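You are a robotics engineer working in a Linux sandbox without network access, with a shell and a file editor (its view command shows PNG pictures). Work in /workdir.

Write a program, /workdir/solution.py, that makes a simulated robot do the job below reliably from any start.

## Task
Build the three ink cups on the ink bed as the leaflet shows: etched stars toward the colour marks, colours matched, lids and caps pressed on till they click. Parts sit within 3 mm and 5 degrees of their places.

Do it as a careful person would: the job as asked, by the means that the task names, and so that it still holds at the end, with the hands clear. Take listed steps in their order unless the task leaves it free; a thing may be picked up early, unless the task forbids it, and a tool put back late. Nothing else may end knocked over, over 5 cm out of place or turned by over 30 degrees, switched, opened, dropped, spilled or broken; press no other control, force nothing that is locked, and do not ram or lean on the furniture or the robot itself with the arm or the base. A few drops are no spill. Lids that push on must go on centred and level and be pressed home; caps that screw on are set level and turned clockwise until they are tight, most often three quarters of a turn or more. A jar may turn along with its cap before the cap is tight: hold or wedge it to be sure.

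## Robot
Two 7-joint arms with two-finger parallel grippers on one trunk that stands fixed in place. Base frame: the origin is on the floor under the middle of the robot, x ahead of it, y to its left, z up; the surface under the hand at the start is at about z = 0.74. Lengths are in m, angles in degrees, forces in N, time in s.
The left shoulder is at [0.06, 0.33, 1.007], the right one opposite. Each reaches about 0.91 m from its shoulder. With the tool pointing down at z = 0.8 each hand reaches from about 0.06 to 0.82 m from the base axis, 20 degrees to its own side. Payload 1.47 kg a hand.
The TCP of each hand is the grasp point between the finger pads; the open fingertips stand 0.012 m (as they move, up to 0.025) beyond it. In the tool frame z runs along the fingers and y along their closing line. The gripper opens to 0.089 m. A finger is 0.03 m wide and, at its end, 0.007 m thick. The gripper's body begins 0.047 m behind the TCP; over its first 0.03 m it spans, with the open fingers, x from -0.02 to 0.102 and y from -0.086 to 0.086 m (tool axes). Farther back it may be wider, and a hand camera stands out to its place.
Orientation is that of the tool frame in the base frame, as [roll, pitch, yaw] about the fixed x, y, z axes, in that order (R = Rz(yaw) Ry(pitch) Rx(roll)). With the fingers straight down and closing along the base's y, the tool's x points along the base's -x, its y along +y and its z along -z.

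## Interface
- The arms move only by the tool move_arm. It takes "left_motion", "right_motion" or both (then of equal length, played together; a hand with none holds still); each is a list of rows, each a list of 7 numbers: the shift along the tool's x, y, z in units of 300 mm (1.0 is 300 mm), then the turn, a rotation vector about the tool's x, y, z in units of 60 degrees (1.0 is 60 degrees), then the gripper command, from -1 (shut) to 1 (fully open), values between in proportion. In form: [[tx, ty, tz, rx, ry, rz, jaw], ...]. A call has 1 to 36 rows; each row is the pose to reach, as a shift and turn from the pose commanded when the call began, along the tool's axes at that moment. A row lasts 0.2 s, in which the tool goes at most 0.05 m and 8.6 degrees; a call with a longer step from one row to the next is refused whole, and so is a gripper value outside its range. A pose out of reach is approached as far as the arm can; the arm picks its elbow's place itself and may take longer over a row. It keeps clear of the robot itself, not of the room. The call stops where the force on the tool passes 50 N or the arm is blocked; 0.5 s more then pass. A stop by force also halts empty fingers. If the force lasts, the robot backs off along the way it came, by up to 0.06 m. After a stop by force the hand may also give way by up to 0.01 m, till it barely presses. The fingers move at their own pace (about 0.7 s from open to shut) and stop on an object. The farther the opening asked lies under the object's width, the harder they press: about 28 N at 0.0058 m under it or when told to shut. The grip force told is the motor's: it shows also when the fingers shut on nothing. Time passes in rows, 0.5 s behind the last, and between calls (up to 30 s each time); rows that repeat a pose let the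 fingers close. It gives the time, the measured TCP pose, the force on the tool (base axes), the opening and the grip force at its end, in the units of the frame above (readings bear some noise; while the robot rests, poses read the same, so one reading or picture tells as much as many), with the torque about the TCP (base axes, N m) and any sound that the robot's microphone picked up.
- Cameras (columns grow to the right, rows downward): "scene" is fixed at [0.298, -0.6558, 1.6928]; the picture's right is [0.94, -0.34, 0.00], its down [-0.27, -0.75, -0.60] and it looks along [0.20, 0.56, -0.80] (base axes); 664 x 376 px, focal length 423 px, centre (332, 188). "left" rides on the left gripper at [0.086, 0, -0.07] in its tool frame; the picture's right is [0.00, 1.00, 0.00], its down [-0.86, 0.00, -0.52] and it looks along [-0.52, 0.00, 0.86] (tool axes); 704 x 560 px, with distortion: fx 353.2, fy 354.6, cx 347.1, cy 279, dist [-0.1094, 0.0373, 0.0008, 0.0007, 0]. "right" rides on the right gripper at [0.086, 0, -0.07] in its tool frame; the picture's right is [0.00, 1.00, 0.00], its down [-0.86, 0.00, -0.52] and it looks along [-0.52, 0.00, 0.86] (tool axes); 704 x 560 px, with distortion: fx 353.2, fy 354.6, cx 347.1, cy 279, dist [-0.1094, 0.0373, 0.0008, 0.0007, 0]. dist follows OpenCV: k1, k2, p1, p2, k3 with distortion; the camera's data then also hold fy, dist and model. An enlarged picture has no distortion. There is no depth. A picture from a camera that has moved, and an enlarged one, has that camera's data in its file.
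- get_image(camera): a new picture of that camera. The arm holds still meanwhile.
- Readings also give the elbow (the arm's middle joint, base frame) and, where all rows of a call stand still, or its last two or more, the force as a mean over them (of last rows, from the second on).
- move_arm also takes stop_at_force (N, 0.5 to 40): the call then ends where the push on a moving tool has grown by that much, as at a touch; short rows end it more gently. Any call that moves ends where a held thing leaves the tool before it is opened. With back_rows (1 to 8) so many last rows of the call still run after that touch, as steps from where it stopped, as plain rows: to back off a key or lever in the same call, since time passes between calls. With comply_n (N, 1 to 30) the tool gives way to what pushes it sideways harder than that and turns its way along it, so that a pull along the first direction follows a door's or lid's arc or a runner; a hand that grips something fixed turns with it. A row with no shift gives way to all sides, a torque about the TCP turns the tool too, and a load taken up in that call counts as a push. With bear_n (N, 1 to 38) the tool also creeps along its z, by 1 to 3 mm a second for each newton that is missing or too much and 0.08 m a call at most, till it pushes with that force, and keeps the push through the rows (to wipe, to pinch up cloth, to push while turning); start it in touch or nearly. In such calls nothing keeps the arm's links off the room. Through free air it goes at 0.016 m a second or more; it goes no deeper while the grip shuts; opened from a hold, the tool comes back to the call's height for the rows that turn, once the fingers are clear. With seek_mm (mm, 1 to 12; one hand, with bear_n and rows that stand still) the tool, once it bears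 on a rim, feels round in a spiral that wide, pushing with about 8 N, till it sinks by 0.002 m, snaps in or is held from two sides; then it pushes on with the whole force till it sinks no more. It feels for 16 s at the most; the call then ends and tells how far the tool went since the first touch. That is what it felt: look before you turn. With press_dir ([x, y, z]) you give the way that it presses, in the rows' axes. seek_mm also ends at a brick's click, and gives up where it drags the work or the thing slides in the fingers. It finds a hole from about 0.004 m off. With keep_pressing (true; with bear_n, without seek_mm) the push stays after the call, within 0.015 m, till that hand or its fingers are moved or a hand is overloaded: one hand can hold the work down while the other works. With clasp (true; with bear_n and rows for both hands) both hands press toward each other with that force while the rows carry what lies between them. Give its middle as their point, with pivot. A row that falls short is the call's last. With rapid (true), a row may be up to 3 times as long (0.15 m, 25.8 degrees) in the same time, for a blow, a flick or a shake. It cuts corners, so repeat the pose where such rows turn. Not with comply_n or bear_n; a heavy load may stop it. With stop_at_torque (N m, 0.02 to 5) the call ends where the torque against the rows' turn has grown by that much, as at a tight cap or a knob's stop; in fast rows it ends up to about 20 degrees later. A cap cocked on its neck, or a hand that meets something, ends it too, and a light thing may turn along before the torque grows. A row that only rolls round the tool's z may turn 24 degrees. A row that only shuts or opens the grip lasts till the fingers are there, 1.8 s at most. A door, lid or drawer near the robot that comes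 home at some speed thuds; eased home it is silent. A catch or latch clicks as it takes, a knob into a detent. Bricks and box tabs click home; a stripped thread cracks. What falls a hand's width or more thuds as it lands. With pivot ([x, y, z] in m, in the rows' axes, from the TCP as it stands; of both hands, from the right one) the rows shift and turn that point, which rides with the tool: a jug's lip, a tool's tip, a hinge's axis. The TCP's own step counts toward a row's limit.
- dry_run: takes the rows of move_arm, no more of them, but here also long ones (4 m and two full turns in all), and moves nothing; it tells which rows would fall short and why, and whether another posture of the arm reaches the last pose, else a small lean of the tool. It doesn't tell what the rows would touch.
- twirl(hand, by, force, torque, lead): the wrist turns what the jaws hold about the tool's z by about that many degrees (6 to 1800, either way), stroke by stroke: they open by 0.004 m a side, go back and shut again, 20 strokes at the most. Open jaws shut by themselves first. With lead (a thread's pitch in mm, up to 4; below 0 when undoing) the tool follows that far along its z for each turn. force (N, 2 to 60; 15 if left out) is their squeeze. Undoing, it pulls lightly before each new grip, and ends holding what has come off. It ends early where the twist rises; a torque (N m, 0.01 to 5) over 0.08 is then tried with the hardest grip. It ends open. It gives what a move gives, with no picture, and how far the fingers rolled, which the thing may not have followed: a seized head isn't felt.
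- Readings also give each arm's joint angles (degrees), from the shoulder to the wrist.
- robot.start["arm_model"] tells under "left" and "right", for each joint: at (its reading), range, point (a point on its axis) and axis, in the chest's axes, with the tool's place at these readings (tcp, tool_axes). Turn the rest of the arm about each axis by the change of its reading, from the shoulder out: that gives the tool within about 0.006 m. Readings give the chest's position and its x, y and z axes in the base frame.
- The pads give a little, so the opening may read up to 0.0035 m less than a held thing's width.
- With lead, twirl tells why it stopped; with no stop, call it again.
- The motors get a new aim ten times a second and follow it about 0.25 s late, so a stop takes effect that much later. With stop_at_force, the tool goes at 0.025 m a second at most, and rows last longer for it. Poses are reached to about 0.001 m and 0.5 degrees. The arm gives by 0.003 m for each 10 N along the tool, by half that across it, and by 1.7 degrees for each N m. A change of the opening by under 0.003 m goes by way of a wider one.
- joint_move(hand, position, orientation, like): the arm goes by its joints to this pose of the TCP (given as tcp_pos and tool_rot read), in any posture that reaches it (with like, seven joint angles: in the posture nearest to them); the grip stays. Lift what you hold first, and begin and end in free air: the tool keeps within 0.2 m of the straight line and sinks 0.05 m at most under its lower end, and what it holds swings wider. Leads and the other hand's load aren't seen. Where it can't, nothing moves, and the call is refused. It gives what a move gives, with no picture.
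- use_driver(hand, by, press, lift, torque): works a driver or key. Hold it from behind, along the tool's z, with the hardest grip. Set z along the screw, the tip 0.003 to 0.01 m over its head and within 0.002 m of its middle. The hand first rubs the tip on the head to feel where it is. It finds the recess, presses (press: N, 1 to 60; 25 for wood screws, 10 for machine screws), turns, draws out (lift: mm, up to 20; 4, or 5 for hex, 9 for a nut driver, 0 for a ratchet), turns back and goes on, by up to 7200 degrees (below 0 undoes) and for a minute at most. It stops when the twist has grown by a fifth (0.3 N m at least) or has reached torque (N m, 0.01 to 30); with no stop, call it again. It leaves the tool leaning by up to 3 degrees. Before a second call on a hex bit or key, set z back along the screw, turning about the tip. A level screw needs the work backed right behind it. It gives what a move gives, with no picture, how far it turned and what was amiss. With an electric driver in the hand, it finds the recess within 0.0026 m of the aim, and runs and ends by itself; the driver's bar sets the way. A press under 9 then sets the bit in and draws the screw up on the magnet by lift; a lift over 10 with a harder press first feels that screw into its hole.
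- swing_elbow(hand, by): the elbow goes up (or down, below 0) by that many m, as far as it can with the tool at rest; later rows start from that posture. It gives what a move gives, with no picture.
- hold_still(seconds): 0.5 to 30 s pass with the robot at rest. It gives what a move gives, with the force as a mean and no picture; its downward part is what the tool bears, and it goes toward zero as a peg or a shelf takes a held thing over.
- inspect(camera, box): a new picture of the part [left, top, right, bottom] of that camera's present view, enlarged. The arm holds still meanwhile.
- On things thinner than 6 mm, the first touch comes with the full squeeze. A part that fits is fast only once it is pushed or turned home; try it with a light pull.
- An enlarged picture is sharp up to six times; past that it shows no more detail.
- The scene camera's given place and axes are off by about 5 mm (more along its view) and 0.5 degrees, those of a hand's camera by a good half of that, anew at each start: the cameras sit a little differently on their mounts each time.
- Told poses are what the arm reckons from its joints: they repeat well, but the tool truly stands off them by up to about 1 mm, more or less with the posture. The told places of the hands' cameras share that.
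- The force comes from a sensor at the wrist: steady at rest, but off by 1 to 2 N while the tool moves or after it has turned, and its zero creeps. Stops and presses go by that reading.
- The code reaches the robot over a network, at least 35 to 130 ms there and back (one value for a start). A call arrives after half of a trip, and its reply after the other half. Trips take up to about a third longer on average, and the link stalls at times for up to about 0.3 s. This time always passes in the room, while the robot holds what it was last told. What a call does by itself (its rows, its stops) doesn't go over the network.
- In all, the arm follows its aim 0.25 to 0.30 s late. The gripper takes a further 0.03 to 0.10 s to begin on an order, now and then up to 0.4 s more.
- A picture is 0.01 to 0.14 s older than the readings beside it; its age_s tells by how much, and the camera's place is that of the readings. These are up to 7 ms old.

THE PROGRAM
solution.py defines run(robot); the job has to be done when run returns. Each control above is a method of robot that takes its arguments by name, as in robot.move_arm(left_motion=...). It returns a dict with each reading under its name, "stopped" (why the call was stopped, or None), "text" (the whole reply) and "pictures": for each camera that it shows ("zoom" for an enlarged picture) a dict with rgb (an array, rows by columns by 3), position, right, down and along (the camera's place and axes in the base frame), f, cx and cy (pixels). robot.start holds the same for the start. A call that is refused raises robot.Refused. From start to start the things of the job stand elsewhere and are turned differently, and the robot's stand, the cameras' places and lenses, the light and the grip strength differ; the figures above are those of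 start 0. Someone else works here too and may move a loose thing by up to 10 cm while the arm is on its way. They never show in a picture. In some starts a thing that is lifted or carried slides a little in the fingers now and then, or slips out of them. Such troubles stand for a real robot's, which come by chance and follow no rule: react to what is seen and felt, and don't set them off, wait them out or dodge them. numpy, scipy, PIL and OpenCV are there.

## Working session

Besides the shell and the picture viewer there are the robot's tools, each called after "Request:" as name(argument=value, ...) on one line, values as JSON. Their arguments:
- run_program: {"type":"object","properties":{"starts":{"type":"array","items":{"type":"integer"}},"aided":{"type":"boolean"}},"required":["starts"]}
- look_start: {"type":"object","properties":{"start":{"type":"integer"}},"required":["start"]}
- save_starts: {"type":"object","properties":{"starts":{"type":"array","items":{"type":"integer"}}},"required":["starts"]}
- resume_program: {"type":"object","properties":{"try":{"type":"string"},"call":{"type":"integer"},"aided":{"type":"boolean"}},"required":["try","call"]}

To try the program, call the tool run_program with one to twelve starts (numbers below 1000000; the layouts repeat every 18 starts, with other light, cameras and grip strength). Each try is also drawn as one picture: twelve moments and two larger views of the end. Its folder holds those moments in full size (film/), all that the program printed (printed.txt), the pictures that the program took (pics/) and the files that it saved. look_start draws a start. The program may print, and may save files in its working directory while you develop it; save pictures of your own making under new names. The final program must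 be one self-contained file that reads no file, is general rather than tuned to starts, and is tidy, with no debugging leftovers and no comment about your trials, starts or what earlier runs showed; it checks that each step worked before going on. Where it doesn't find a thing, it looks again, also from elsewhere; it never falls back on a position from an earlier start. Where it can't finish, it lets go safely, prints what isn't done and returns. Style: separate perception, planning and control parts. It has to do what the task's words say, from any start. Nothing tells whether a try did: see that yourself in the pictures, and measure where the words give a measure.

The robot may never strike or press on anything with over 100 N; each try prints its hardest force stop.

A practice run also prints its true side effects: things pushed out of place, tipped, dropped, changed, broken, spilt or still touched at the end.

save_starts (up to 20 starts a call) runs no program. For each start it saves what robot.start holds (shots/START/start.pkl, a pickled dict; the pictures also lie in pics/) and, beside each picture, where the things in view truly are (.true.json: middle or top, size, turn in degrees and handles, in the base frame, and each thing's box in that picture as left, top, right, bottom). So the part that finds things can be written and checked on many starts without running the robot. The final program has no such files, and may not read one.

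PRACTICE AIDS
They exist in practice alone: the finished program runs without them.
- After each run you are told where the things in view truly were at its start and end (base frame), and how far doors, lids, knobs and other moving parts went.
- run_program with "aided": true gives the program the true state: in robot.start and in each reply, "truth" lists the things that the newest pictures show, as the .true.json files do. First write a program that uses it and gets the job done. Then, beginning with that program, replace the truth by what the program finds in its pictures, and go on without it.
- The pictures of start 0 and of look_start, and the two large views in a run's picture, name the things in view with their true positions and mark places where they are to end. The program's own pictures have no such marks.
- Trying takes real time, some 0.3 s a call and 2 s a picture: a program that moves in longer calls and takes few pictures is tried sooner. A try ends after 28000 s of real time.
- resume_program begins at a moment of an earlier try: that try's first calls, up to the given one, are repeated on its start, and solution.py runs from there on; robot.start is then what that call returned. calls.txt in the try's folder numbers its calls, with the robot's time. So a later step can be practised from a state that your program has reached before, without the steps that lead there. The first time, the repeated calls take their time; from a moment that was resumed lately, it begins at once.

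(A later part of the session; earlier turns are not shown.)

```bash
cd /workdir && ls && wc -l src/*.py dev/hooks.py && cat dev/build.sh && cat src/a_models.py
```

```text
dev
pics
runs
shots
solution.py
src
start0
  380 src/a_models.py
  469 src/b_perception.py
  381 src/c_planning.py
  421 src/d_control.py
   56 dev/hooks.py
 1707 total
#!/bin/bash
cd /workdir; cat src/[a-y]_*.py > solution.py
for f in "$@"; do cat dev/$f.py >> solution.py; done
python3 -c "import ast;ast.parse(open('solution.py').read())" && python3 -m pyflakes solution.py 2>/dev/null | head; wc -l solution.py
"""Builds the three ink cups on the ink bed, in the order of the leaflet.

The file has four parts: models of the things and of the hand, perception,
planning and control. Lengths are in mm and angles in degrees throughout.
A thing's pose is a 4 x 4 matrix. A hand's pose is a "stance":
[x, y, z, azimuth, lean, roll], where the azimuth is the side on which the
hand's camera stands and a positive lean tips the fingers toward that side.
"""
from dataclasses import dataclass, replace
from functools import lru_cache
from itertools import product

import cv2
import numpy as np
from scipy.spatial.transform import Rotation

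# ============================================================================
# Geometry
# ============================================================================

UP = np.array([0.0, 0.0, 1.0])


def pose_of(place=(0, 0, 0), axes=np.eye(3)):
    pose = np.eye(4)
    pose[:3, :3], pose[:3, 3] = axes, place
    return pose


def turned(vector):
    """The rotation matrix of a rotation vector."""
    return Rotation.from_rotvec(vector, degrees=True).as_matrix()


def upright(x, y, z, yaw=0.0):
    return pose_of((x, y, z), turned(yaw * UP))


def inverse(pose):
    return pose_of(-pose[:3, 3] @ pose[:3, :3], pose[:3, :3].T)


def carried(pose, points):
    return np.asarray(points, float) @ pose[:3, :3].T + pose[:3, 3]


def nudge(twist, frame):
    """The motion by a shift and a turn that are given in a frame's axes."""
    return frame @ pose_of(twist[:3], turned(twist[3:])) @ inverse(frame)


def twist_of(pose):
    return np.r_[pose[:3, 3], Rotation.from_matrix(pose[:3, :3]).as_rotvec(degrees=True)]


def bearing(vector):
    return float(np.degrees(np.arctan2(vector[1], vector[0])))


def yaw_of(pose):
    return bearing(pose[:3, 0])


def slant_of(pose):
    return float(np.degrees(np.arccos(np.clip(pose[2, 2], -1, 1))))


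def wrapped(angle):
    return (angle + 180) % 360 - 180


def gap(a, b):
    """The level distance between two poses."""
    return float(np.linalg.norm(a[:2, 3] - b[:2, 3]))


def attitude(azimuth, lean=0.0, roll=0.0):
    turn = Rotation.from_euler('ZXY', [azimuth, roll, -lean], degrees=True)
    return turn.as_matrix() * [1, -1, -1]


def tool_pose(stance):
    return pose_of(stance[:3], attitude(*stance[3:]))


def stance_of(pose, near_azimuth):
    turn = Rotation.from_matrix(pose[:3, :3] * [1, -1, -1])
    azimuth, roll, pitch = turn.as_euler('ZXY', degrees=True)
    return np.r_[pose[:3, 3], near_azimuth + wrapped(azimuth - near_azimuth), -pitch, roll]


def shifted(stance, shift):
    return stance + np.r_[shift, 0, 0, 0]


# ============================================================================
# Models of the things and of the hand
# ============================================================================

def outside_by(excess):
    """Signed distance from how far points exceed each of a solid's bounds."""
    return np.linalg.norm(np.maximum(excess, 0), axis=-1) + np.minimum(excess.max(-1), 0)


class Block:
    def __init__(self, x, y, z):
        self.low, self.high = np.array([x, y, z], float).T

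    def distance(self, points):
        return outside_by(np.maximum(self.low - points, points - self.high))

    def corners(self):
        return np.array(list(product(*zip(self.low, self.high))))


class Tube:
    def __init__(self, inner, outer, z, at=(0, 0)):
        self.inner, self.outer, self.z, self.at = inner or -outer, outer, z, at

    def distance(self, points):
        r = np.hypot(points[..., 0] - self.at[0], points[..., 1] - self.at[1])
        z = points[..., 2]
        return outside_by(np.stack([np.maximum(self.inner - r, r - self.outer),
                                    np.maximum(self.z[0] - z, z - self.z[1])], -1))

    def corners(self):
        return np.vstack([circle(self.outer, z, self.at, 16)[:, :3] for z in self.z])


class Tent:
    """A card that stands folded like a roof, with its front foot along y."""

    def __init__(self, width, length, rise):
        self.half, self.sin, self.cos = width / 2, np.sin(np.radians(rise)), np.cos(np.radians(rise))
        self.ridge, self.height = length * self.cos, length * self.sin

    def distance(self, points):
        x, y, z = np.moveaxis(points, -1, 0)
        slope = z * self.cos + (np.abs(x - self.ridge) - self.ridge) * self.sin
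        return np.maximum.reduce([slope, np.abs(y) - self.half, z - self.height])

    def corners(self):
        section = (0, 0), (self.ridge, self.height), (2 * self.ridge, 0)
        return np.array([(x, y, z) for x, z in section for y in (-self.half, self.half)])


def circle(radius, z, at=(0, 0), count=None):
    """Samples of a level circle, as rows of a point and its tangent."""
    angle = np.linspace(0, 2 * np.pi, count or max(12, int(radius * 1.8)), endpoint=False)
    cos, sin, zero = np.cos(angle), np.sin(angle), 0 * angle
    return np.c_[at[0] + radius * cos, at[1] + radius * sin, zero + z, -sin, cos, zero]


def line(start, end, spacing=4.0):
    start, end = np.array(start, float), np.array(end, float)
    length = np.linalg.norm(end - start)
    count = max(1, int(length / spacing))
    share = (np.arange(count)[:, None] + 0.5) / count
    return np.c_[start + (end - start) * share, np.tile((end - start) / length, (count, 1))]


def polygon(corners, z, spacing=4.0):
    return np.vstack([line((*a, z), (*b, z), spacing)
                      for a, b in zip(corners, np.roll(corners, -1, 0))])


def rectangle(x, y, z, spacing=4.0):
    return polygon([(x[0], y[0]), (x[1], y[0]), (x[1], y[1]), (x[0], y[1])], z, spacing)


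@dataclass(eq=False)
class Shape:
    """What a kind of thing looks like; its origin is under its middle."""
    name: str
    solids: list
    outline: np.ndarray        # level edges that stand out from above
    details: np.ndarray        # its other edges
    skin: np.ndarray           # points that show its colour
    walls: tuple = ()          # round walls as (radius, from z, to z)
    is_round: bool = True

    def __post_init__(self):
        self.edges = np.vstack([self.outline, self.details])
        self.corners = np.vstack([solid.corners() for solid in self.solids])
        self.height = self.corners[:, 2].max()
        self.radius = np.linalg.norm(self.corners[:, :2], axis=1).max()
        self.level = float(np.median(self.outline[:, 2]))

    def distance(self, points):
        return np.minimum.reduce([solid.distance(points) for solid in self.solids])

    def edges_from(self, eye):
        """The edges, with the round walls' flanks as seen from a point."""
        flanks = []
        for (radius, low, high), side in product(self.walls, (-1, 1)):
            if np.hypot(*eye[:2]) > radius + 8:
                angle = np.arctan2(eye[1], eye[0]) + side * np.arccos(radius / np.hypot(*eye[:2]))
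                foot = radius * np.cos(angle), radius * np.sin(angle)
                flanks.append(line((*foot, low), (*foot, high), 3.0))
        return np.vstack([self.edges] + flanks)


def turned_shape(name, solids, outline, details, skin, walls):
    def circles(rims):
        return np.vstack([circle(*rim) for rim in rims])
    return Shape(name, solids, circles(outline), circles(details), circles(skin)[:, :3], walls)


TABLE_HEIGHT = 740.0
PITCH = 88.0
STATIONS = (PITCH, 0.0, -PITCH)
BED_HEIGHT = 16.0
CUP_X = 20.0
PINS = ((36.0, 142.0), (36.0, -142.0))
RIB_X, RIB_WIDTH = 33.6, 4.8
STAR_X = -33.5


def mark_points(station):
    return np.array([(x, station + y, 0) for x in (-69, -66, -63) for y in range(-18, 19, 6)], float)


def bed_shape():
    outline = [rectangle((-77.4, 65.4), (-157.3, 157.3), -0.6, 9.0)]
    solids = [Block((-77.4, 65.4), (-157.3, 157.3), (-BED_HEIGHT, -0.3)),
              Block((-18, 6), (-180, 180), (-BED_HEIGHT, -8))]
    for pin in PINS:
        solids += [Tube(0, 9, (0, 11), pin), Tube(0, 3, (0, 25), pin)]
    fences = []
    for y in STATIONS:
        outline.append(rectangle((-73.1, -59.0), (y - 24, y + 24), 0.0))
        for end in (-1, 1):
            solids.append(Block(sorted((end * 31, end * 53.3)), (y - 31.3, y + 31.3), (-1, 3.5)))
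            fences += [line((end * x, y - 27, 4.1), (end * x, y + 27, 4.1), 6.0) for x in (50.8, 53.3)]
            fences += [line((end * 32, y + side, 4.1), (end * 49, y + side, 4.1))
                       for side in (-31.3, -28.7, 28.7, 31.3)]
    skin = np.vstack([mark_points(y) for y in STATIONS])
    return Shape('bed', solids, np.vstack(outline), np.vstack(fences), skin, is_round=False)


def plate_shape():
    angle = np.radians(np.arange(10) * 36)
    reach = np.where(np.arange(10) % 2, 5.6, 14.0)
    star = polygon(np.c_[STAR_X + reach * np.cos(angle), reach * np.sin(angle)], 10, 2.5)
    size = (-50, 50), (-28, 28)
    skin = np.array([(x, y, 10) for x in range(-12, 45, 8) for y in range(-20, 21, 10)], float)
    return Shape('plate', [Block(*size, (0, 10))], rectangle(*size, 10),
                 np.vstack([star, rectangle(*size, 0, 8.0)]), skin, is_round=False)


def frame_shape():
    rib = RIB_X - RIB_WIDTH / 2, RIB_X + RIB_WIDTH / 2
    outline = [circle(25.7, 2, (-2.7, y)) for y in STATIONS] + [rectangle((-36, 36), (-154, 154), 2, 8.0)]
    details = [circle(3.6, 2, (13.3, y)) for _, y in PINS] + [rectangle(rib, (-154, 154), 20, 8.0)]
    solids = [Block((-36, 36), (-154, 154), (0, 2)), Block(rib, (-154, 154), (0, 20))]
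    skin = np.array([(x, y, 2) for x in range(-24, 25, 8) for y in (-125, -44, 44, 125)], float)
    return Shape('frame', solids, np.vstack(outline), np.vstack(details), skin, is_round=False)


def leaflet_shape():
    tent = Tent(421, 300, 60)

    def on_card(y, along):
        return along * tent.cos, y, 1.5 + along * tent.sin
    foot = line(on_card(-tent.half, 0), on_card(tent.half, 0), 6.0)
    sides = [line(on_card(y, 0), on_card(y, 200)) for y in (-tent.half, tent.half)]
    skin = np.array([on_card(y, 2.5) for y in range(-200, 201, 10)])
    return Shape('leaflet', [tent], foot, np.vstack(sides), skin, is_round=False)


BED, PLATE, FRAME, LEAFLET = bed_shape(), plate_shape(), frame_shape(), leaflet_shape()
RING = turned_shape(
    'ring', [Tube(20.8, 24.9, (0, 12)), Tube(21.6, 24.0, (0, 13))],
    outline=[(24.9, 12.2), (20.8, 12.2)], details=[(24.9, 0.5), (20.8, 0.5)],
    skin=[(22.8, 13)], walls=[(24.9, 1, 12)])
BARREL = turned_shape(
    'barrel', [Tube(16.85, 20.4, (0, 7)), Tube(16.85, 24.9, (6.5, 37)),
               Tube(21.2, 24.9, (7, 42)), Tube(21.6, 23.9, (7, 43))],
    outline=[(24.9, 42), (21.4, 43)], details=[(16.85, 37), (16.85, 0), (24.9, 7)],
    skin=[(22.8, 43), (19, 37)], walls=[(24.9, 8, 41)])
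CORE = turned_shape(
    'core', [Tube(0, 13, (0, 15)), Tube(0, 7, (0, 36)), Tube(0, 20.45, (35, 38)), Tube(0, 6, (36, 54))],
    outline=[(20.45, 38)], details=[(20.45, 35), (6, 53.5), (13, 14.5), (13, 0.5)],
    skin=[(11, 38), (16, 38)], walls=[(13, 1, 14), (6, 39, 53), (7, 16, 34)])
LID = turned_shape(
    'lid', [Tube(0, 28.4, (0, 20.6)), Tube(0, 25.9, (0, 23.1)), Tube(3.9, 6, (20, 30))],
    outline=[(28.4, 20.6)], details=[(28.4, 0.3), (25.9, 23.1), (3.9, 30), (6, 29.6)],
    skin=[(13, 23.1), (21, 23.1)], walls=[(28.4, 1, 20)])
CAP = turned_shape(
    'cap', [Tube(0, 9, (0, 13.5)), Tube(0, 7.7, (0, 15))],
    outline=[(9, 13.5, (0, 0), 28)], details=[(9, 0.3, (0, 0), 28)],
    skin=[(3, 15), (6, 15)], walls=[(9, 1, 13)])

STOCK = {PLATE: 3, FRAME: 1, RING: 3, BARREL: 3, CORE: 3, LID: 3, CAP: 3, LEAFLET: 1}
COLOURED = (BARREL, LID)
CLICKING = (LID, CAP)
GRIP_WIDTHS = {PLATE: 56, FRAME: RIB_WIDTH, RING: 50, BARREL: 50, CORE: 12, LID: 57, CAP: 18}


@dataclass(eq=False)
class Thing:
    shape: Shape
    pose: np.ndarray
    colour: str = None
    score: float = 1.0
    built: bool = False
    lost: bool = False

    def distance(self, points):
        return self.shape.distance(carried(inverse(self.pose), points))

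    def plan_distance(self, points):
        """How far points lie outside this thing as seen from above."""
        local = carried(inverse(self.pose), points * [1, 1, 0] + self.pose[2, 3] * UP)
        if self.shape.is_round:
            return np.linalg.norm(local[..., :2], axis=-1) - self.shape.radius
        return self.shape.distance(local * [1, 1, 0] + (self.shape.corners[:, 2].min() + 1) * UP)

    def covers(self, other):
        return self.plan_distance(other.pose[:3, 3]) < 0

    def __str__(self):
        return f'{self.colour} {self.shape.name}' if self.shape in COLOURED else self.shape.name


class Table:
    """The table top: its height and its convex outline, given anticlockwise."""

    def __init__(self, z, outline):
        along = np.roll(outline, -1, 0) - outline
        self.z, self.outline = z, outline
        self.inward = along[:, ::-1] * [-1, 1] / np.linalg.norm(along, axis=1, keepdims=True)
        self.levels = (self.inward * outline).sum(1)

    def margin(self, points):
        """How far points lie inside the outline."""
        return (points[..., :2] @ self.inward.T - self.levels).min(-1)


FULL_OPENING = 88.8
FINGER_HALF_WIDTH = 15.0
CAMERA_PLACE = np.array([86.0, 0.0, -70.0])
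CAMERA_ALONG = np.array([-0.517, 0.0, 0.856])


def fingertip(opening):
    """How far the fingertips stand beyond the TCP; they swing on 55 mm links."""
    return np.sqrt(55 ** 2 - ((opening - 18) / 2) ** 2) - 30


def finger_pieces(opening):
    """Corners of the convex pieces of both fingers, in the tool's frame."""
    pad, tip = opening / 2, fingertip(opening)
    elbow_y, elbow_z = np.interp(opening, (0, 22, 58, 89), (53, 63, 77, 87)), -38 - opening ** 2 / 290
    sections = [
        (FINGER_HALF_WIDTH, [(pad, tip), (pad + 7, tip), (pad + 7, tip - 8), (pad, tip - 8)]),
        (FINGER_HALF_WIDTH, [(pad, tip - 7.5), (pad + 14, tip - 7.5), (pad + 14, tip - 42), (pad, tip - 42)]),
        (12, [(pad, tip - 36), (pad + 24, tip - 36), (pad + 26, tip - 56), (pad, tip - 56)]),
        (9, [(pad + 20, tip - 42), (elbow_y, elbow_z), (elbow_y, elbow_z - 12), (12, -62), (pad, tip - 50)])]
    return [np.array([(x, side * y, z) for x in (-half, half) for y, z in section])
            for half, section in sections for side in (-1, 1)]


def fingertip_shape():
    """The edges of the open fingers that stand out against the table in the hand's own camera."""
    rounding = 0.4
    pad, tip, half = FULL_OPENING / 2 + rounding, fingertip(FULL_OPENING) - rounding, FINGER_HALF_WIDTH - rounding
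    strokes = [((-12, pad, tip), (10, pad, tip)), ((-half, pad, tip - 3), (-half, pad, tip - 30)),
               ((half, pad + 1.2, tip), (half, pad + 5, tip))]
    edges = np.vstack([line(*np.multiply(stroke, (1, side, 1)), 0.8) for stroke in strokes for side in (-1, 1)])
    return Shape('fingertips', [PALM], edges, edges[:0], edges[:0, :3], is_round=False)


PALM = Block((-23, 23), (-52, 52), (-62, -45))
FINGERTIPS = fingertip_shape()
HAND_BODY = [Block((-23, 23), (-52, 52), (-95, -45)), Block((-38, 38), (-52, 52), (-250, -95)),
             Block((-58, -33), (-20, 20), (-120, -75)), Block((74, 112), (-16, 16), (-100, -60)),
             Block((30, 80), (-8, 8), (-140, -100))]

PARKED_HAND = turned_shape('hand', [Tube(0, 130, (-50, 300))], [(130, 0)], [(130, 0)], [(0, 0)], [])
```

```bash
cd /workdir && cat src/b_perception.py
```

```text
# ============================================================================
# Perception
# ============================================================================

CLEAR = 0.38    # the share of its edges that must show for a thing to count as seen


@lru_cache(maxsize=4)
def undistortion(lens, size, margin):
    f, fy, cx, cy, *dist = lens
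    real = np.array([[f, 0, cx], [0, fy, cy], [0, 0, 1]])
    ideal = np.array([[f, 0, cx + margin], [0, f, cy + margin], [0, 0, 1]])
    return cv2.initUndistortRectifyMap(real, np.array(dist), None, ideal,
                                       (size[1] + 2 * margin, size[0] + 2 * margin), cv2.CV_32FC1)


def camera_pose(picture):
    axes = np.array([picture['right'], picture['down'], picture['along']], float).T
    return pose_of(1000 * np.array(picture['position']), Rotation.from_matrix(axes).as_matrix())


def edge_field(image):
    """Edge directions as doubled angles, with lengths near 1 at clear edges."""
    dx, dy = cv2.Sobel(image, -1, 1, 0, scale=1 / 8), cv2.Sobel(image, -1, 0, 1, scale=1 / 8)
    total = np.ones((1, 3), np.float32)
    xx, yy, xy = (cv2.transform(term, total) for term in (dx * dx, dy * dy, dx * dy))
    weight = xx + yy + (2.0 + 0.008 * cv2.transform(image, total)) ** 2
    return np.dstack([(xx - yy) / weight, 2 * xy / weight])


def doubled(normals):
    return np.c_[normals[:, 0] ** 2 - normals[:, 1] ** 2, 2 * normals[:, 0] * normals[:, 1]]


def sampled(image, pixels, interpolation=cv2.INTER_LINEAR):
    pixels = pixels.astype(np.float32)
    return cv2.remap(image, pixels[..., 0], pixels[..., 1], interpolation)


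class Eye:
    """What is known about one hand's camera."""

    def __init__(self, mount):
        self.told_mount = mount         # its pose in the tool's frame, as the robot tells it
        self.mount = mount              # and as it was found to be
        self.offset = np.zeros(3)       # how far the hand stands off its told places, in the base frame
        self.shift = np.zeros(3)        # and further in its own frame
        self.tint = np.zeros(2)         # the chroma that the table has in it
        self.brightness = 100.0         # and the table's brightness

    def adjust(self, pictures):
        """Finds its place on the hand and its colour cast from pictures of the table, taken with open fingers."""
        steady = Sight(dict(pictures[0], rgb=np.median([picture['rgb'] for picture in pictures], 0)), self)
        fingers = Thing(FINGERTIPS, steady.tool)
        traces = [Trace(steady, fingers)]
        right, down, along = steady.camera[:3, :3].T
        slide(fingers, traces, np.vstack([grid(7, 0.55, right, down) + along * depth for depth in range(-14, 15)]))
        refine(fingers, traces, steady.tool, (3, 3, 3, 0.001, 0.001, 0.001), (0.6, 0.4, 0.3))
        if fingers.score > 0.5:
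            self.mount = inverse(fingers.pose) @ steady.camera
        table = np.median(steady.image[steady.clear > 0], 0)
        self.tint, self.brightness = chroma_of(table), table.mean()


class Sight:
    """One picture of a hand's camera, freed of distortion and, at a given opening, of the fingers."""

    def __init__(self, picture, eye, opening=None):
        self.eye, self.told_tool = eye, camera_pose(picture) @ inverse(eye.told_mount)
        self.f, self.centre = picture['f'], np.array([picture['cx'], picture['cy']]) - 0.5
        image = np.asarray(picture['rgb'], np.float32)
        self.clear = np.ones(image.shape[:2], np.uint8)
        if picture.get('dist') is not None:
            margin = 24
            maps = undistortion((self.f, picture['fy'], *self.centre, *picture['dist']), image.shape[:2], margin)
            image = cv2.remap(image, *maps, cv2.INTER_CUBIC)
            self.clear = cv2.remap(self.clear, *maps, cv2.INTER_NEAREST)
            self.centre = self.centre + margin
        self.image = cv2.GaussianBlur(np.maximum(image, 0), (0, 0), 0.7)
        for piece in [] if opening is None else finger_pieces(opening) + [PALM.corners()]:
            cv2.fillConvexPoly(self.clear, self.hull(carried(self.tool, piece)), 0)
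        self.clear = cv2.erode(self.clear, np.ones((9, 9), np.uint8), borderValue=0)
        self.field = edge_field(self.image) * self.clear[..., None]

    @property
    def tool(self):
        return pose_of(self.eye.offset) @ self.told_tool @ pose_of(self.eye.shift)

    @property
    def camera(self):
        return self.tool @ self.eye.mount

    def project(self, points):
        """The points' pixels, and how many mm a pixel spans at each."""
        local = carried(inverse(self.camera), points)
        depth = np.maximum(local[..., 2:], 1.0)
        return self.centre + self.f * local[..., :2] / depth, depth[..., 0] / self.f

    def hull(self, points):
        return cv2.convexHull(np.clip(self.project(points)[0], -2e4, 2e4).astype(np.int32))

    def shows(self, points, others=()):
        """Which points lie in the picture, hidden neither by the hand nor by these things."""
        seen = sampled(self.clear, self.project(points)[0][None], cv2.INTER_NEAREST)[0] > 0
        rays = self.camera[:3, 3] - points
        rays /= np.linalg.norm(rays, axis=1, keepdims=True)
        steps = np.r_[0.8, 1.6, 2.5, np.arange(3.5, 16, 1.5), np.arange(17, 130, 3.0)]
        for other in others:
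            middle = carried(other.pose, other.shape.height / 2 * UP)
            size = np.hypot(other.shape.radius, other.shape.height / 2)
            near = seen & (np.linalg.norm(np.cross(middle - points, rays), axis=1) < size)
            if near.any():
                way = points[near, None] + rays[near, None] * steps[:, None]
                seen[near] = other.distance(way).min(1) > -0.15
        return seen

    def chroma(self, points):
        """Median chroma, against the table's, and brightness at the points."""
        rgb = np.median(sampled(self.image, self.project(points)[0][None])[0], 0)
        return chroma_of(rgb) - self.eye.tint, rgb.mean()

    def from_above(self, z, corner, size, cell):
        """The picture laid on a level plane: columns run along x, rows along y."""
        plane = np.array([[cell, 0, corner[0]], [0, cell, corner[1]], [0, 0, z], [0, 0, 1]])
        lens = np.array([[self.f, 0, self.centre[0]], [0, self.f, self.centre[1]], [0, 0, 1]])
        warp = lens @ inverse(self.camera)[:3] @ plane
        image = cv2.warpPerspective(self.image, warp, size, flags=cv2.INTER_LINEAR | cv2.WARP_INVERSE_MAP)
        clear = cv2.warpPerspective(self.clear, warp, size, flags=cv2.INTER_NEAREST | cv2.WARP_INVERSE_MAP)
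        ahead = warp[2, 0] * np.arange(size[0]) + warp[2, 1] * np.arange(size[1])[:, None] + warp[2, 2] > 20
        return image, clear * ahead


def chroma_of(rgb):
    logs = np.log(np.asarray(rgb) + 8.0)
    return logs[..., ::2] - logs[..., 1:2]


HUES = {'red': (1.0, -0.03), 'yellow': (0.3, -0.95), 'blue': (-0.48, 0.88)}


def colour_name(chroma):
    name = max(HUES, key=lambda hue: chroma @ HUES[hue])
    return name if chroma @ HUES[name] > (0.2 if name == 'blue' else 0.45) else None


class Trace:
    """The edges of a thing that one picture should show."""

    def __init__(self, sight, thing, others=()):
        self.sight = sight
        edges = thing.shape.edges_from(carried(inverse(thing.pose), sight.camera[:3, 3]))
        hiding = [other for other in others if other is not thing] + [thing]
        self.edges = edges[sight.shows(carried(thing.pose, edges[:, :3]), hiding)]

    def lay(self, pose):
        """The edges' points, pixels, normals in the picture and mm per pixel."""
        points = carried(pose, self.edges[:, :3])
        pixels, scale = self.sight.project(points)
        along = self.sight.project(points + 0.1 * self.edges[:, 3:] @ pose[:3, :3].T)[0] - pixels
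        along /= np.linalg.norm(along, axis=1, keepdims=True) + 1e-9
        return points, pixels, along[:, ::-1] * [-1, 1], scale

    def overlap(self, pose, shifts):
        """For each shift of the thing, how well the picture's edges lie on its own."""
        points, _, normals, _ = self.lay(pose)
        found = sampled(self.sight.field, self.sight.project(points + shifts[:, None])[0])
        return np.einsum('snk,nk->s', found, doubled(normals))

    def match(self, pose, reach):
        """For each edge point the nearest clear edge: its offset in mm, and its strength."""
        points, pixels, normals, scale = self.lay(pose)
        spread = np.maximum(reach / scale, 0.9)[:, None]
        offsets = np.arange(-np.ceil(2 * spread.max()) - 1, np.ceil(2 * spread.max()) + 1.1, 0.5)
        across = pixels[:, None] + normals[:, None] * offsets[:, None]
        along = (normals[:, ::-1] * [1, -1])[:, None]
        profile = sum(sampled(self.sight.image, across + k * along, cv2.INTER_CUBIC) for k in (-1.5, 0, 1.5)) / 3
        slope = np.linalg.norm(profile[:, 2:] - profile[:, :-2], axis=2)
        before, peak, after = slope[:, :-2], slope[:, 1:-1], slope[:, 2:]
        offsets = offsets[2:-2] + 0.25 * (before - after) / np.minimum(before - 2 * peak + after, -1e-6)
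        aligned = np.einsum('nsk,nk->ns', sampled(self.sight.field, across[:, 2:-2]), doubled(normals))
        strength = np.maximum(aligned, 0) * ((peak >= before) & (peak > after))
        best = np.arange(len(points)), (strength * np.sqrt(peak) * np.exp(-0.5 * (offsets / spread) ** 2)).argmax(1)
        offset = np.where(strength[best] > 0, offsets[best], 0)
        return points, normals, offset * scale, strength[best] / (1 + (offset / spread[:, 0]) ** 4)

    def evidence(self, pose, frame, reach):
        """Normal equations for the twist, in a frame, that lays the edges on the picture's."""
        points, normals, offset, weight = self.match(pose, reach)
        camera = self.sight.camera
        local = carried(inverse(camera), points)
        pull = np.c_[normals, -(normals * local[:, :2]).sum(1) / local[:, 2]] @ camera[:3, :3].T @ frame[:3, :3]
        rows = np.c_[pull, np.radians(np.cross(carried(inverse(frame), points), pull))]
        return rows.T @ (rows * weight[:, None]), rows.T @ (offset * weight), weight.sum()


def traces_of(thing, sights, others=(), share=0.2):
    """The thing's traces in those pictures that should show such a share of its edges."""
    traces = [Trace(sight, thing, others) for sight in sights]
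    return [trace for trace in traces if len(trace.edges) >= share * len(thing.shape.edges)]


def slide(thing, traces, shifts, turns=(np.eye(4),), reluctance=2.0):
    """Moves a thing by that one of the turns and shifts which suits the pictures best; small ones win ties."""
    scores = np.array([sum(trace.overlap(turn @ thing.pose, shifts) for trace in traces) for turn in turns])
    lengths = np.linalg.norm(shifts, axis=1)
    scores -= reluctance * (lengths / lengths.max() + np.abs(np.linspace(-1, 1, len(turns)))[:, None])
    turn, shift = np.unravel_index(scores.argmax(), scores.shape)
    thing.pose = pose_of(shifts[shift]) @ turns[turn] @ thing.pose


def refine(thing, traces, frame, freedom, reaches=(1.5, 1.0, 0.6, 0.4, 0.4)):
    """Fits a thing's pose to the pictures; freedom is its spread of shift and turn in the frame."""
    start, twist, stiffness = thing.pose, np.zeros(6), np.diag(1 / np.square(freedom))
    for reach in reaches:
        weights, pull, support = map(sum, zip(*(trace.evidence(thing.pose, frame, reach) for trace in traces)))
        twist = twist + np.linalg.solve(weights + stiffness, pull - stiffness @ twist)
        thing.pose = nudge(twist, frame) @ start
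    thing.score = support / sum(len(trace.edges) for trace in traces)


def grid(span, step, first=(1, 0, 0), second=(0, 1, 0)):
    steps = np.arange(-int(span / step), int(span / step) + 1) * step
    return np.array([a * np.asarray(first) + b * np.asarray(second) for a in steps for b in steps])


def locate(thing, sights, others=(), span=5.0, swing=4.0, share=0.2):
    """Fits an upright thing near its present pose; tells whether it was in view at all."""
    traces = traces_of(thing, sights, others, share)
    if not traces:
        return False
    frame = pose_of(thing.pose[:3, 3])
    yaws = [0] if thing.shape.is_round else np.linspace(-swing, swing, 2 * int(swing * thing.shape.radius / 120) + 3)
    slide(thing, traces, grid(span, max(1.0, span / 10)), [nudge(np.r_[0, 0, 0, 0, 0, yaw], frame) for yaw in yaws])
    refine(thing, traces, frame, (10, 10, 0.01, 0.001, 0.001, 0.001 if thing.shape.is_round else 10))
    return True


def skin_tone(thing, sights, points=None):
    """A thing's chroma and its brightness against the picture's, or None where it is not in view."""
    points = carried(thing.pose, thing.shape.skin if points is None else points)
    tones = []
    for sight in sights:
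        seen = sight.shows(points)
        if seen.mean() > 0.4:
            chroma, brightness = sight.chroma(points[seen])
            tones.append(np.r_[chroma, brightness / sight.eye.brightness])
    return np.median(tones, 0) if tones else None


def looks_right(thing, sights):
    """Whether a thing's colour suits its kind; notes that colour."""
    tone = skin_tone(thing, sights)
    if tone is None or thing.shape is BED:
        return tone is not None
    thing.colour = colour_name(tone[:2])
    darkest, brightest = {CAP: (0, 1.0), RING: (1.15, 9), LEAFLET: (1.15, 9)}.get(thing.shape, (0, 9))
    return (thing.colour is not None) == (thing.shape in COLOURED) and darkest < tone[2] < brightest


def mark_colours(bed, sights):
    tones = [skin_tone(bed, sights, mark_points(station)) for station in STATIONS]
    return [None if tone is None else colour_name(tone[:2]) for tone in tones]


class Mosaic:
    """Pictures laid together on level planes; columns run along x, rows along y."""
    VIEW = 420

    def __init__(self, sights, cell):
        places = np.array([sight.camera[:2, 3] for sight in sights])
        self.sights, self.cell, self.corner = sights, cell, places.min(0) - self.VIEW
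        self.size = ((np.ptp(places, axis=0) + 2 * self.VIEW) / cell // 6 * 6).astype(int)

    def mean(self, z, feature, depth):
        """The mean over the pictures of what feature(image, eye) gives on the plane at z."""
        total = np.zeros((*self.size[::-1], depth), np.float32)
        count = np.zeros((*self.size[::-1], 1), np.float32)
        for sight in self.sights:
            low, high = (np.clip((sight.camera[:2, 3] + way - self.corner) / self.cell, 0, self.size).astype(int)
                         for way in (-self.VIEW, self.VIEW))
            image, clear = sight.from_above(z, self.corner + low * self.cell, tuple(high - low), self.cell)
            window = np.s_[low[1]:high[1], low[0]:high[0]]
            total[window] += feature(image, sight.eye) * clear[..., None]
            count[window] += clear[..., None]
        return total / np.maximum(count, 1)


def table_coloured(image, eye):
    brightness = image.mean(2, keepdims=True) / eye.brightness
    tinge = np.linalg.norm(chroma_of(image) - eye.tint, axis=2, keepdims=True)
    return (tinge < 0.16) & (brightness > 0.5) & (brightness < 1.7)


def find_table(sights, z):
    mosaic = Mosaic(sights, 4.0)
    bare = (mosaic.mean(z, table_coloured, 1)[..., 0] > 0.5).astype(np.uint8)
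    bare = cv2.morphologyEx(bare, cv2.MORPH_OPEN, np.ones((9, 9), np.uint8))
    largest = max(cv2.findContours(bare, cv2.RETR_EXTERNAL, cv2.CHAIN_APPROX_SIMPLE)[0], key=cv2.contourArea)
    outline = cv2.convexHull(cv2.approxPolyDP(cv2.convexHull(largest), 1.5, True))[:, 0]
    return Table(z, mosaic.corner + outline * mosaic.cell)


def guesses(shape, sights, z, count, table=None):
    """Poses at which the shape's outline, standing at the height z, may show."""
    mosaic, shrink = Mosaic(sights, 1.25), 1 if shape.is_round else 2 if shape is PLATE else 3
    edges = cv2.resize(mosaic.mean(z + shape.level, lambda image, eye: edge_field(image), 2), None,
                       fx=1 / shrink, fy=1 / shrink, interpolation=cv2.INTER_AREA)
    cell = mosaic.cell * shrink
    layers, half = cv2.split(edges), int(shape.radius / cell) + 2
    yaws = [0] if shape.is_round else np.arange(-90, 90, 7.5 if shape is PLATE else 2.5)
    best, best_yaw = np.full(edges.shape[:2], -1, np.float32), np.zeros(edges.shape[:2])
    for yaw in yaws:
        points, tangents = (part @ turned(yaw * UP).T for part in np.split(shape.outline, 2, 1))
        column, row = np.rint(points[:, :2] / cell + half).astype(int).T
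        kernel = np.zeros((2 * half + 1, 2 * half + 1, 2), np.float32)
        np.add.at(kernel, (row, column), -doubled(tangents) / len(points))
        score = sum(cv2.filter2D(layer, -1, kernel[..., k], borderType=cv2.BORDER_CONSTANT)
                    for k, layer in enumerate(layers))
        best_yaw[score > best] = yaw
        best = np.maximum(best, score)
    poses = []
    while len(poses) < count and best.max() > 0.15:
        row, column = np.unravel_index(best.argmax(), best.shape)
        place = mosaic.corner + np.array([column, row]) * cell + (cell - mosaic.cell) / 2
        if table is None or table.margin(place) > 15:
            poses.append(upright(*place, z, best_yaw[row, column]))
        cv2.circle(best, (int(column), int(row)), int(min(shape.radius, 30) / cell), 0, -1)
    return poses


def candidates(shape, sights, z, count, table=None, others=()):
    """Upright things of one shape that the pictures show, the clearest first."""
    found = []
    for pose in guesses(shape, sights, z, count, table):
        ways = [pose] if shape.is_round or shape is LEAFLET else [pose, pose @ upright(0, 0, 0, 180)]
        span = 3.0 if shape.is_round else 20.0 if shape is LEAFLET else 8.0
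        things = [Thing(shape, way) for way in ways]
        things = [thing for thing in things if locate(thing, sights, others, span)]
        if things:
            thing = max(things, key=lambda option: option.score)
            if looks_right(thing, sights):
                found.append(thing)
    return sorted(found, key=lambda thing: -thing.score)


def take_stock(wanted, sights, table, known):
    """Finds up to so many things of each wanted shape on the table, beside the known ones."""
    options = []
    for shape, count in wanted.items():
        alike = sum(thing.shape is shape for thing in known)
        options += candidates(shape, sights, table.z, count + alike + 4, table, known)
    found = []
    for option in sorted(options, key=lambda thing: -thing.score):
        apart = not any(thing.covers(option) or option.covers(thing) for thing in known + found)
        missing = sum(thing.shape is option.shape for thing in found) < wanted[option.shape]
        if option.score > CLEAR and apart and missing:
            found.append(option)
    return found


def fit_held(thing, sight, span=6.0, swing=9.0):
    """Fits a thing between the pads, where it can have slid and swung but not moved across."""
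    frame = sight.tool @ pose_of((0, 0, 15))
    forward, _, along = frame[:3, :3].T
    turns = [nudge(np.r_[0, 0, 0, 0, angle, 0], frame)
             for angle in np.linspace(-swing, swing, 2 * int(swing * thing.shape.radius / 90) + 5)]
    traces = traces_of(thing, [sight])
    if traces:
        slide(thing, traces, grid(span, max(0.6, span / 16), forward, along), turns, reluctance=6.0)
        traces = traces_of(thing, [sight])
    if traces:
        freedom = 1.0, 0.4, 0.7, 0.3, 1.5, 0.001 if thing.shape.is_round else 0.5
        refine(thing, traces, frame, freedom, (1, 0.6, 0.4, 0.3, 0.3))
    return bool(traces) and thing.score > CLEAR


def twist_change(source, target):
    """The matrix that takes a twist from one frame's axes into another's."""
    relative = inverse(target) @ source
    turn, lever = relative[:3, :3], np.cross(np.eye(3), relative[:3, 3])
    return np.block([[turn, np.radians(lever @ turn)], [np.zeros((3, 3)), turn]])


def calibrate(bed, sights, reaches=(3, 2, 1.5, 1, 0.7, 0.5, 0.4, 0.4)):
    """Fits the bed's pose and the errors of cameras and arms to pictures of the bed from many sides."""
    eyes = list({sight.eye: None for sight in sights})
    freedom = np.r_[50, 50, 10, 0.01, 0.01, 10, np.tile([1, 1, 1, 0.4, 0.4, 0.4, 0.7, 0.7, 0.7], len(eyes))]
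    posture_error = np.diag(np.square([0.25, 0.25, 0.25, 0.05, 0.05, 0.05]))
    start, mounts, state = bed.pose, [eye.mount for eye in eyes], np.zeros(len(freedom))
    for reach in reaches:
        weights, pull = np.diag(1 / freedom ** 2), -state / freedom ** 2
        for trace in traces_of(bed, sights):
            seen = Thing(BED, bed.pose)
            if reach > 1:
                slide(seen, [trace], grid(2 * reach, reach / 4))
            frame = pose_of(bed.pose[:3, 3])
            weight, push, _ = trace.evidence(seen.pose, frame, min(reach, 2.0))
            push = push + weight[:, :3] @ (seen.pose - bed.pose)[:3, 3]
            rows, first = np.eye(6, len(freedom)), 6 + 9 * eyes.index(trace.sight.eye)
            rows[:, first:first + 6] = -twist_change(trace.sight.tool, frame)
            rows[:3, first + 6:first + 9] = -np.eye(3)
            damping = np.linalg.inv(np.eye(6) + weight @ posture_error)
            weights, pull = weights + rows.T @ damping @ weight @ rows, pull + rows.T @ damping @ push
        state = state + np.linalg.solve(weights, pull)
        bed.pose = nudge(state[:6], pose_of(start[:3, 3])) @ start
        for eye, mount, errors in zip(eyes, mounts, state[6:].reshape(-1, 9)):
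            eye.shift, eye.mount, eye.offset = errors[:3], pose_of(axes=turned(errors[3:6])) @ mount, errors[6:]


def find_bed(sights):
    """The bed, tried at table heights ever farther from the usual one."""
    for z in TABLE_HEIGHT + BED_HEIGHT + np.array([0, 8, -8, 16, -16, 24, -24, 32, -32]):
        for bed in candidates(BED, sights, z, 3)[:1]:
            if bed.score > CLEAR:
                return replace(bed, built=True)
    return None


class World:
    """What is known of the table and of the things on it."""

    def __init__(self, bed, sights):
        self.bed, self.table = bed, find_table(sights, bed.pose[2, 3] - BED_HEIGHT)
        self.marks = mark_colours(bed, sights)
        self.things = [bed]
        self.seated = {(BED, None): bed}        # by shape and station
        self.restock(sights)

    def base_of(self, step):
        return self.seated[step.base_key]

    def loose(self, shape, colour=None):
        return [thing for thing in self.things if thing.shape is shape and not thing.built and thing.colour == colour]

    def wanting(self):
        """How many things of each shape are not where they were last seen, or were never seen."""
        counts = {shape: count - sum(thing.shape is shape and not thing.lost for thing in self.things)
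                  for shape, count in STOCK.items()}
        return {shape: count for shape, count in counts.items() if count > 0}

    def restock(self, sights):
        """Searches pictures for the things that are wanting."""
        present = [thing for thing in self.things if not thing.lost]
        for found in take_stock(self.wanting(), sights, self.table, present):
            lost = [thing for thing in self.loose(found.shape, found.colour) if thing.lost]
            if lost:
                thing = min(lost, key=lambda option: gap(option.pose, found.pose))
                thing.pose, thing.lost = found.pose, False
            else:
                self.things.append(found)

    def sighting(self, thing, sights, span=4.0, swing=3.0, load=None, share=0.2):
        """A thing as the pictures show it near its place, with a low score if they do not; None out of view."""
        seen = replace(thing)
        others = [other for other in self.things + [load] if other not in (thing, None) and not other.lost]
        return seen if locate(seen, sights, others, span, swing, share) else None

    def review(self, sights):
        """Notes which loose parts in view are gone from their places, and searches for them."""
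        gone = False
        for thing in self.things:
            if not thing.built and thing.shape is not LEAFLET and not thing.lost:
                seen = self.sighting(thing, sights, share=0.5)
                thing.lost = seen is not None and seen.score < CLEAR
                gone |= thing.lost
        if gone:
            self.restock(sights)
```

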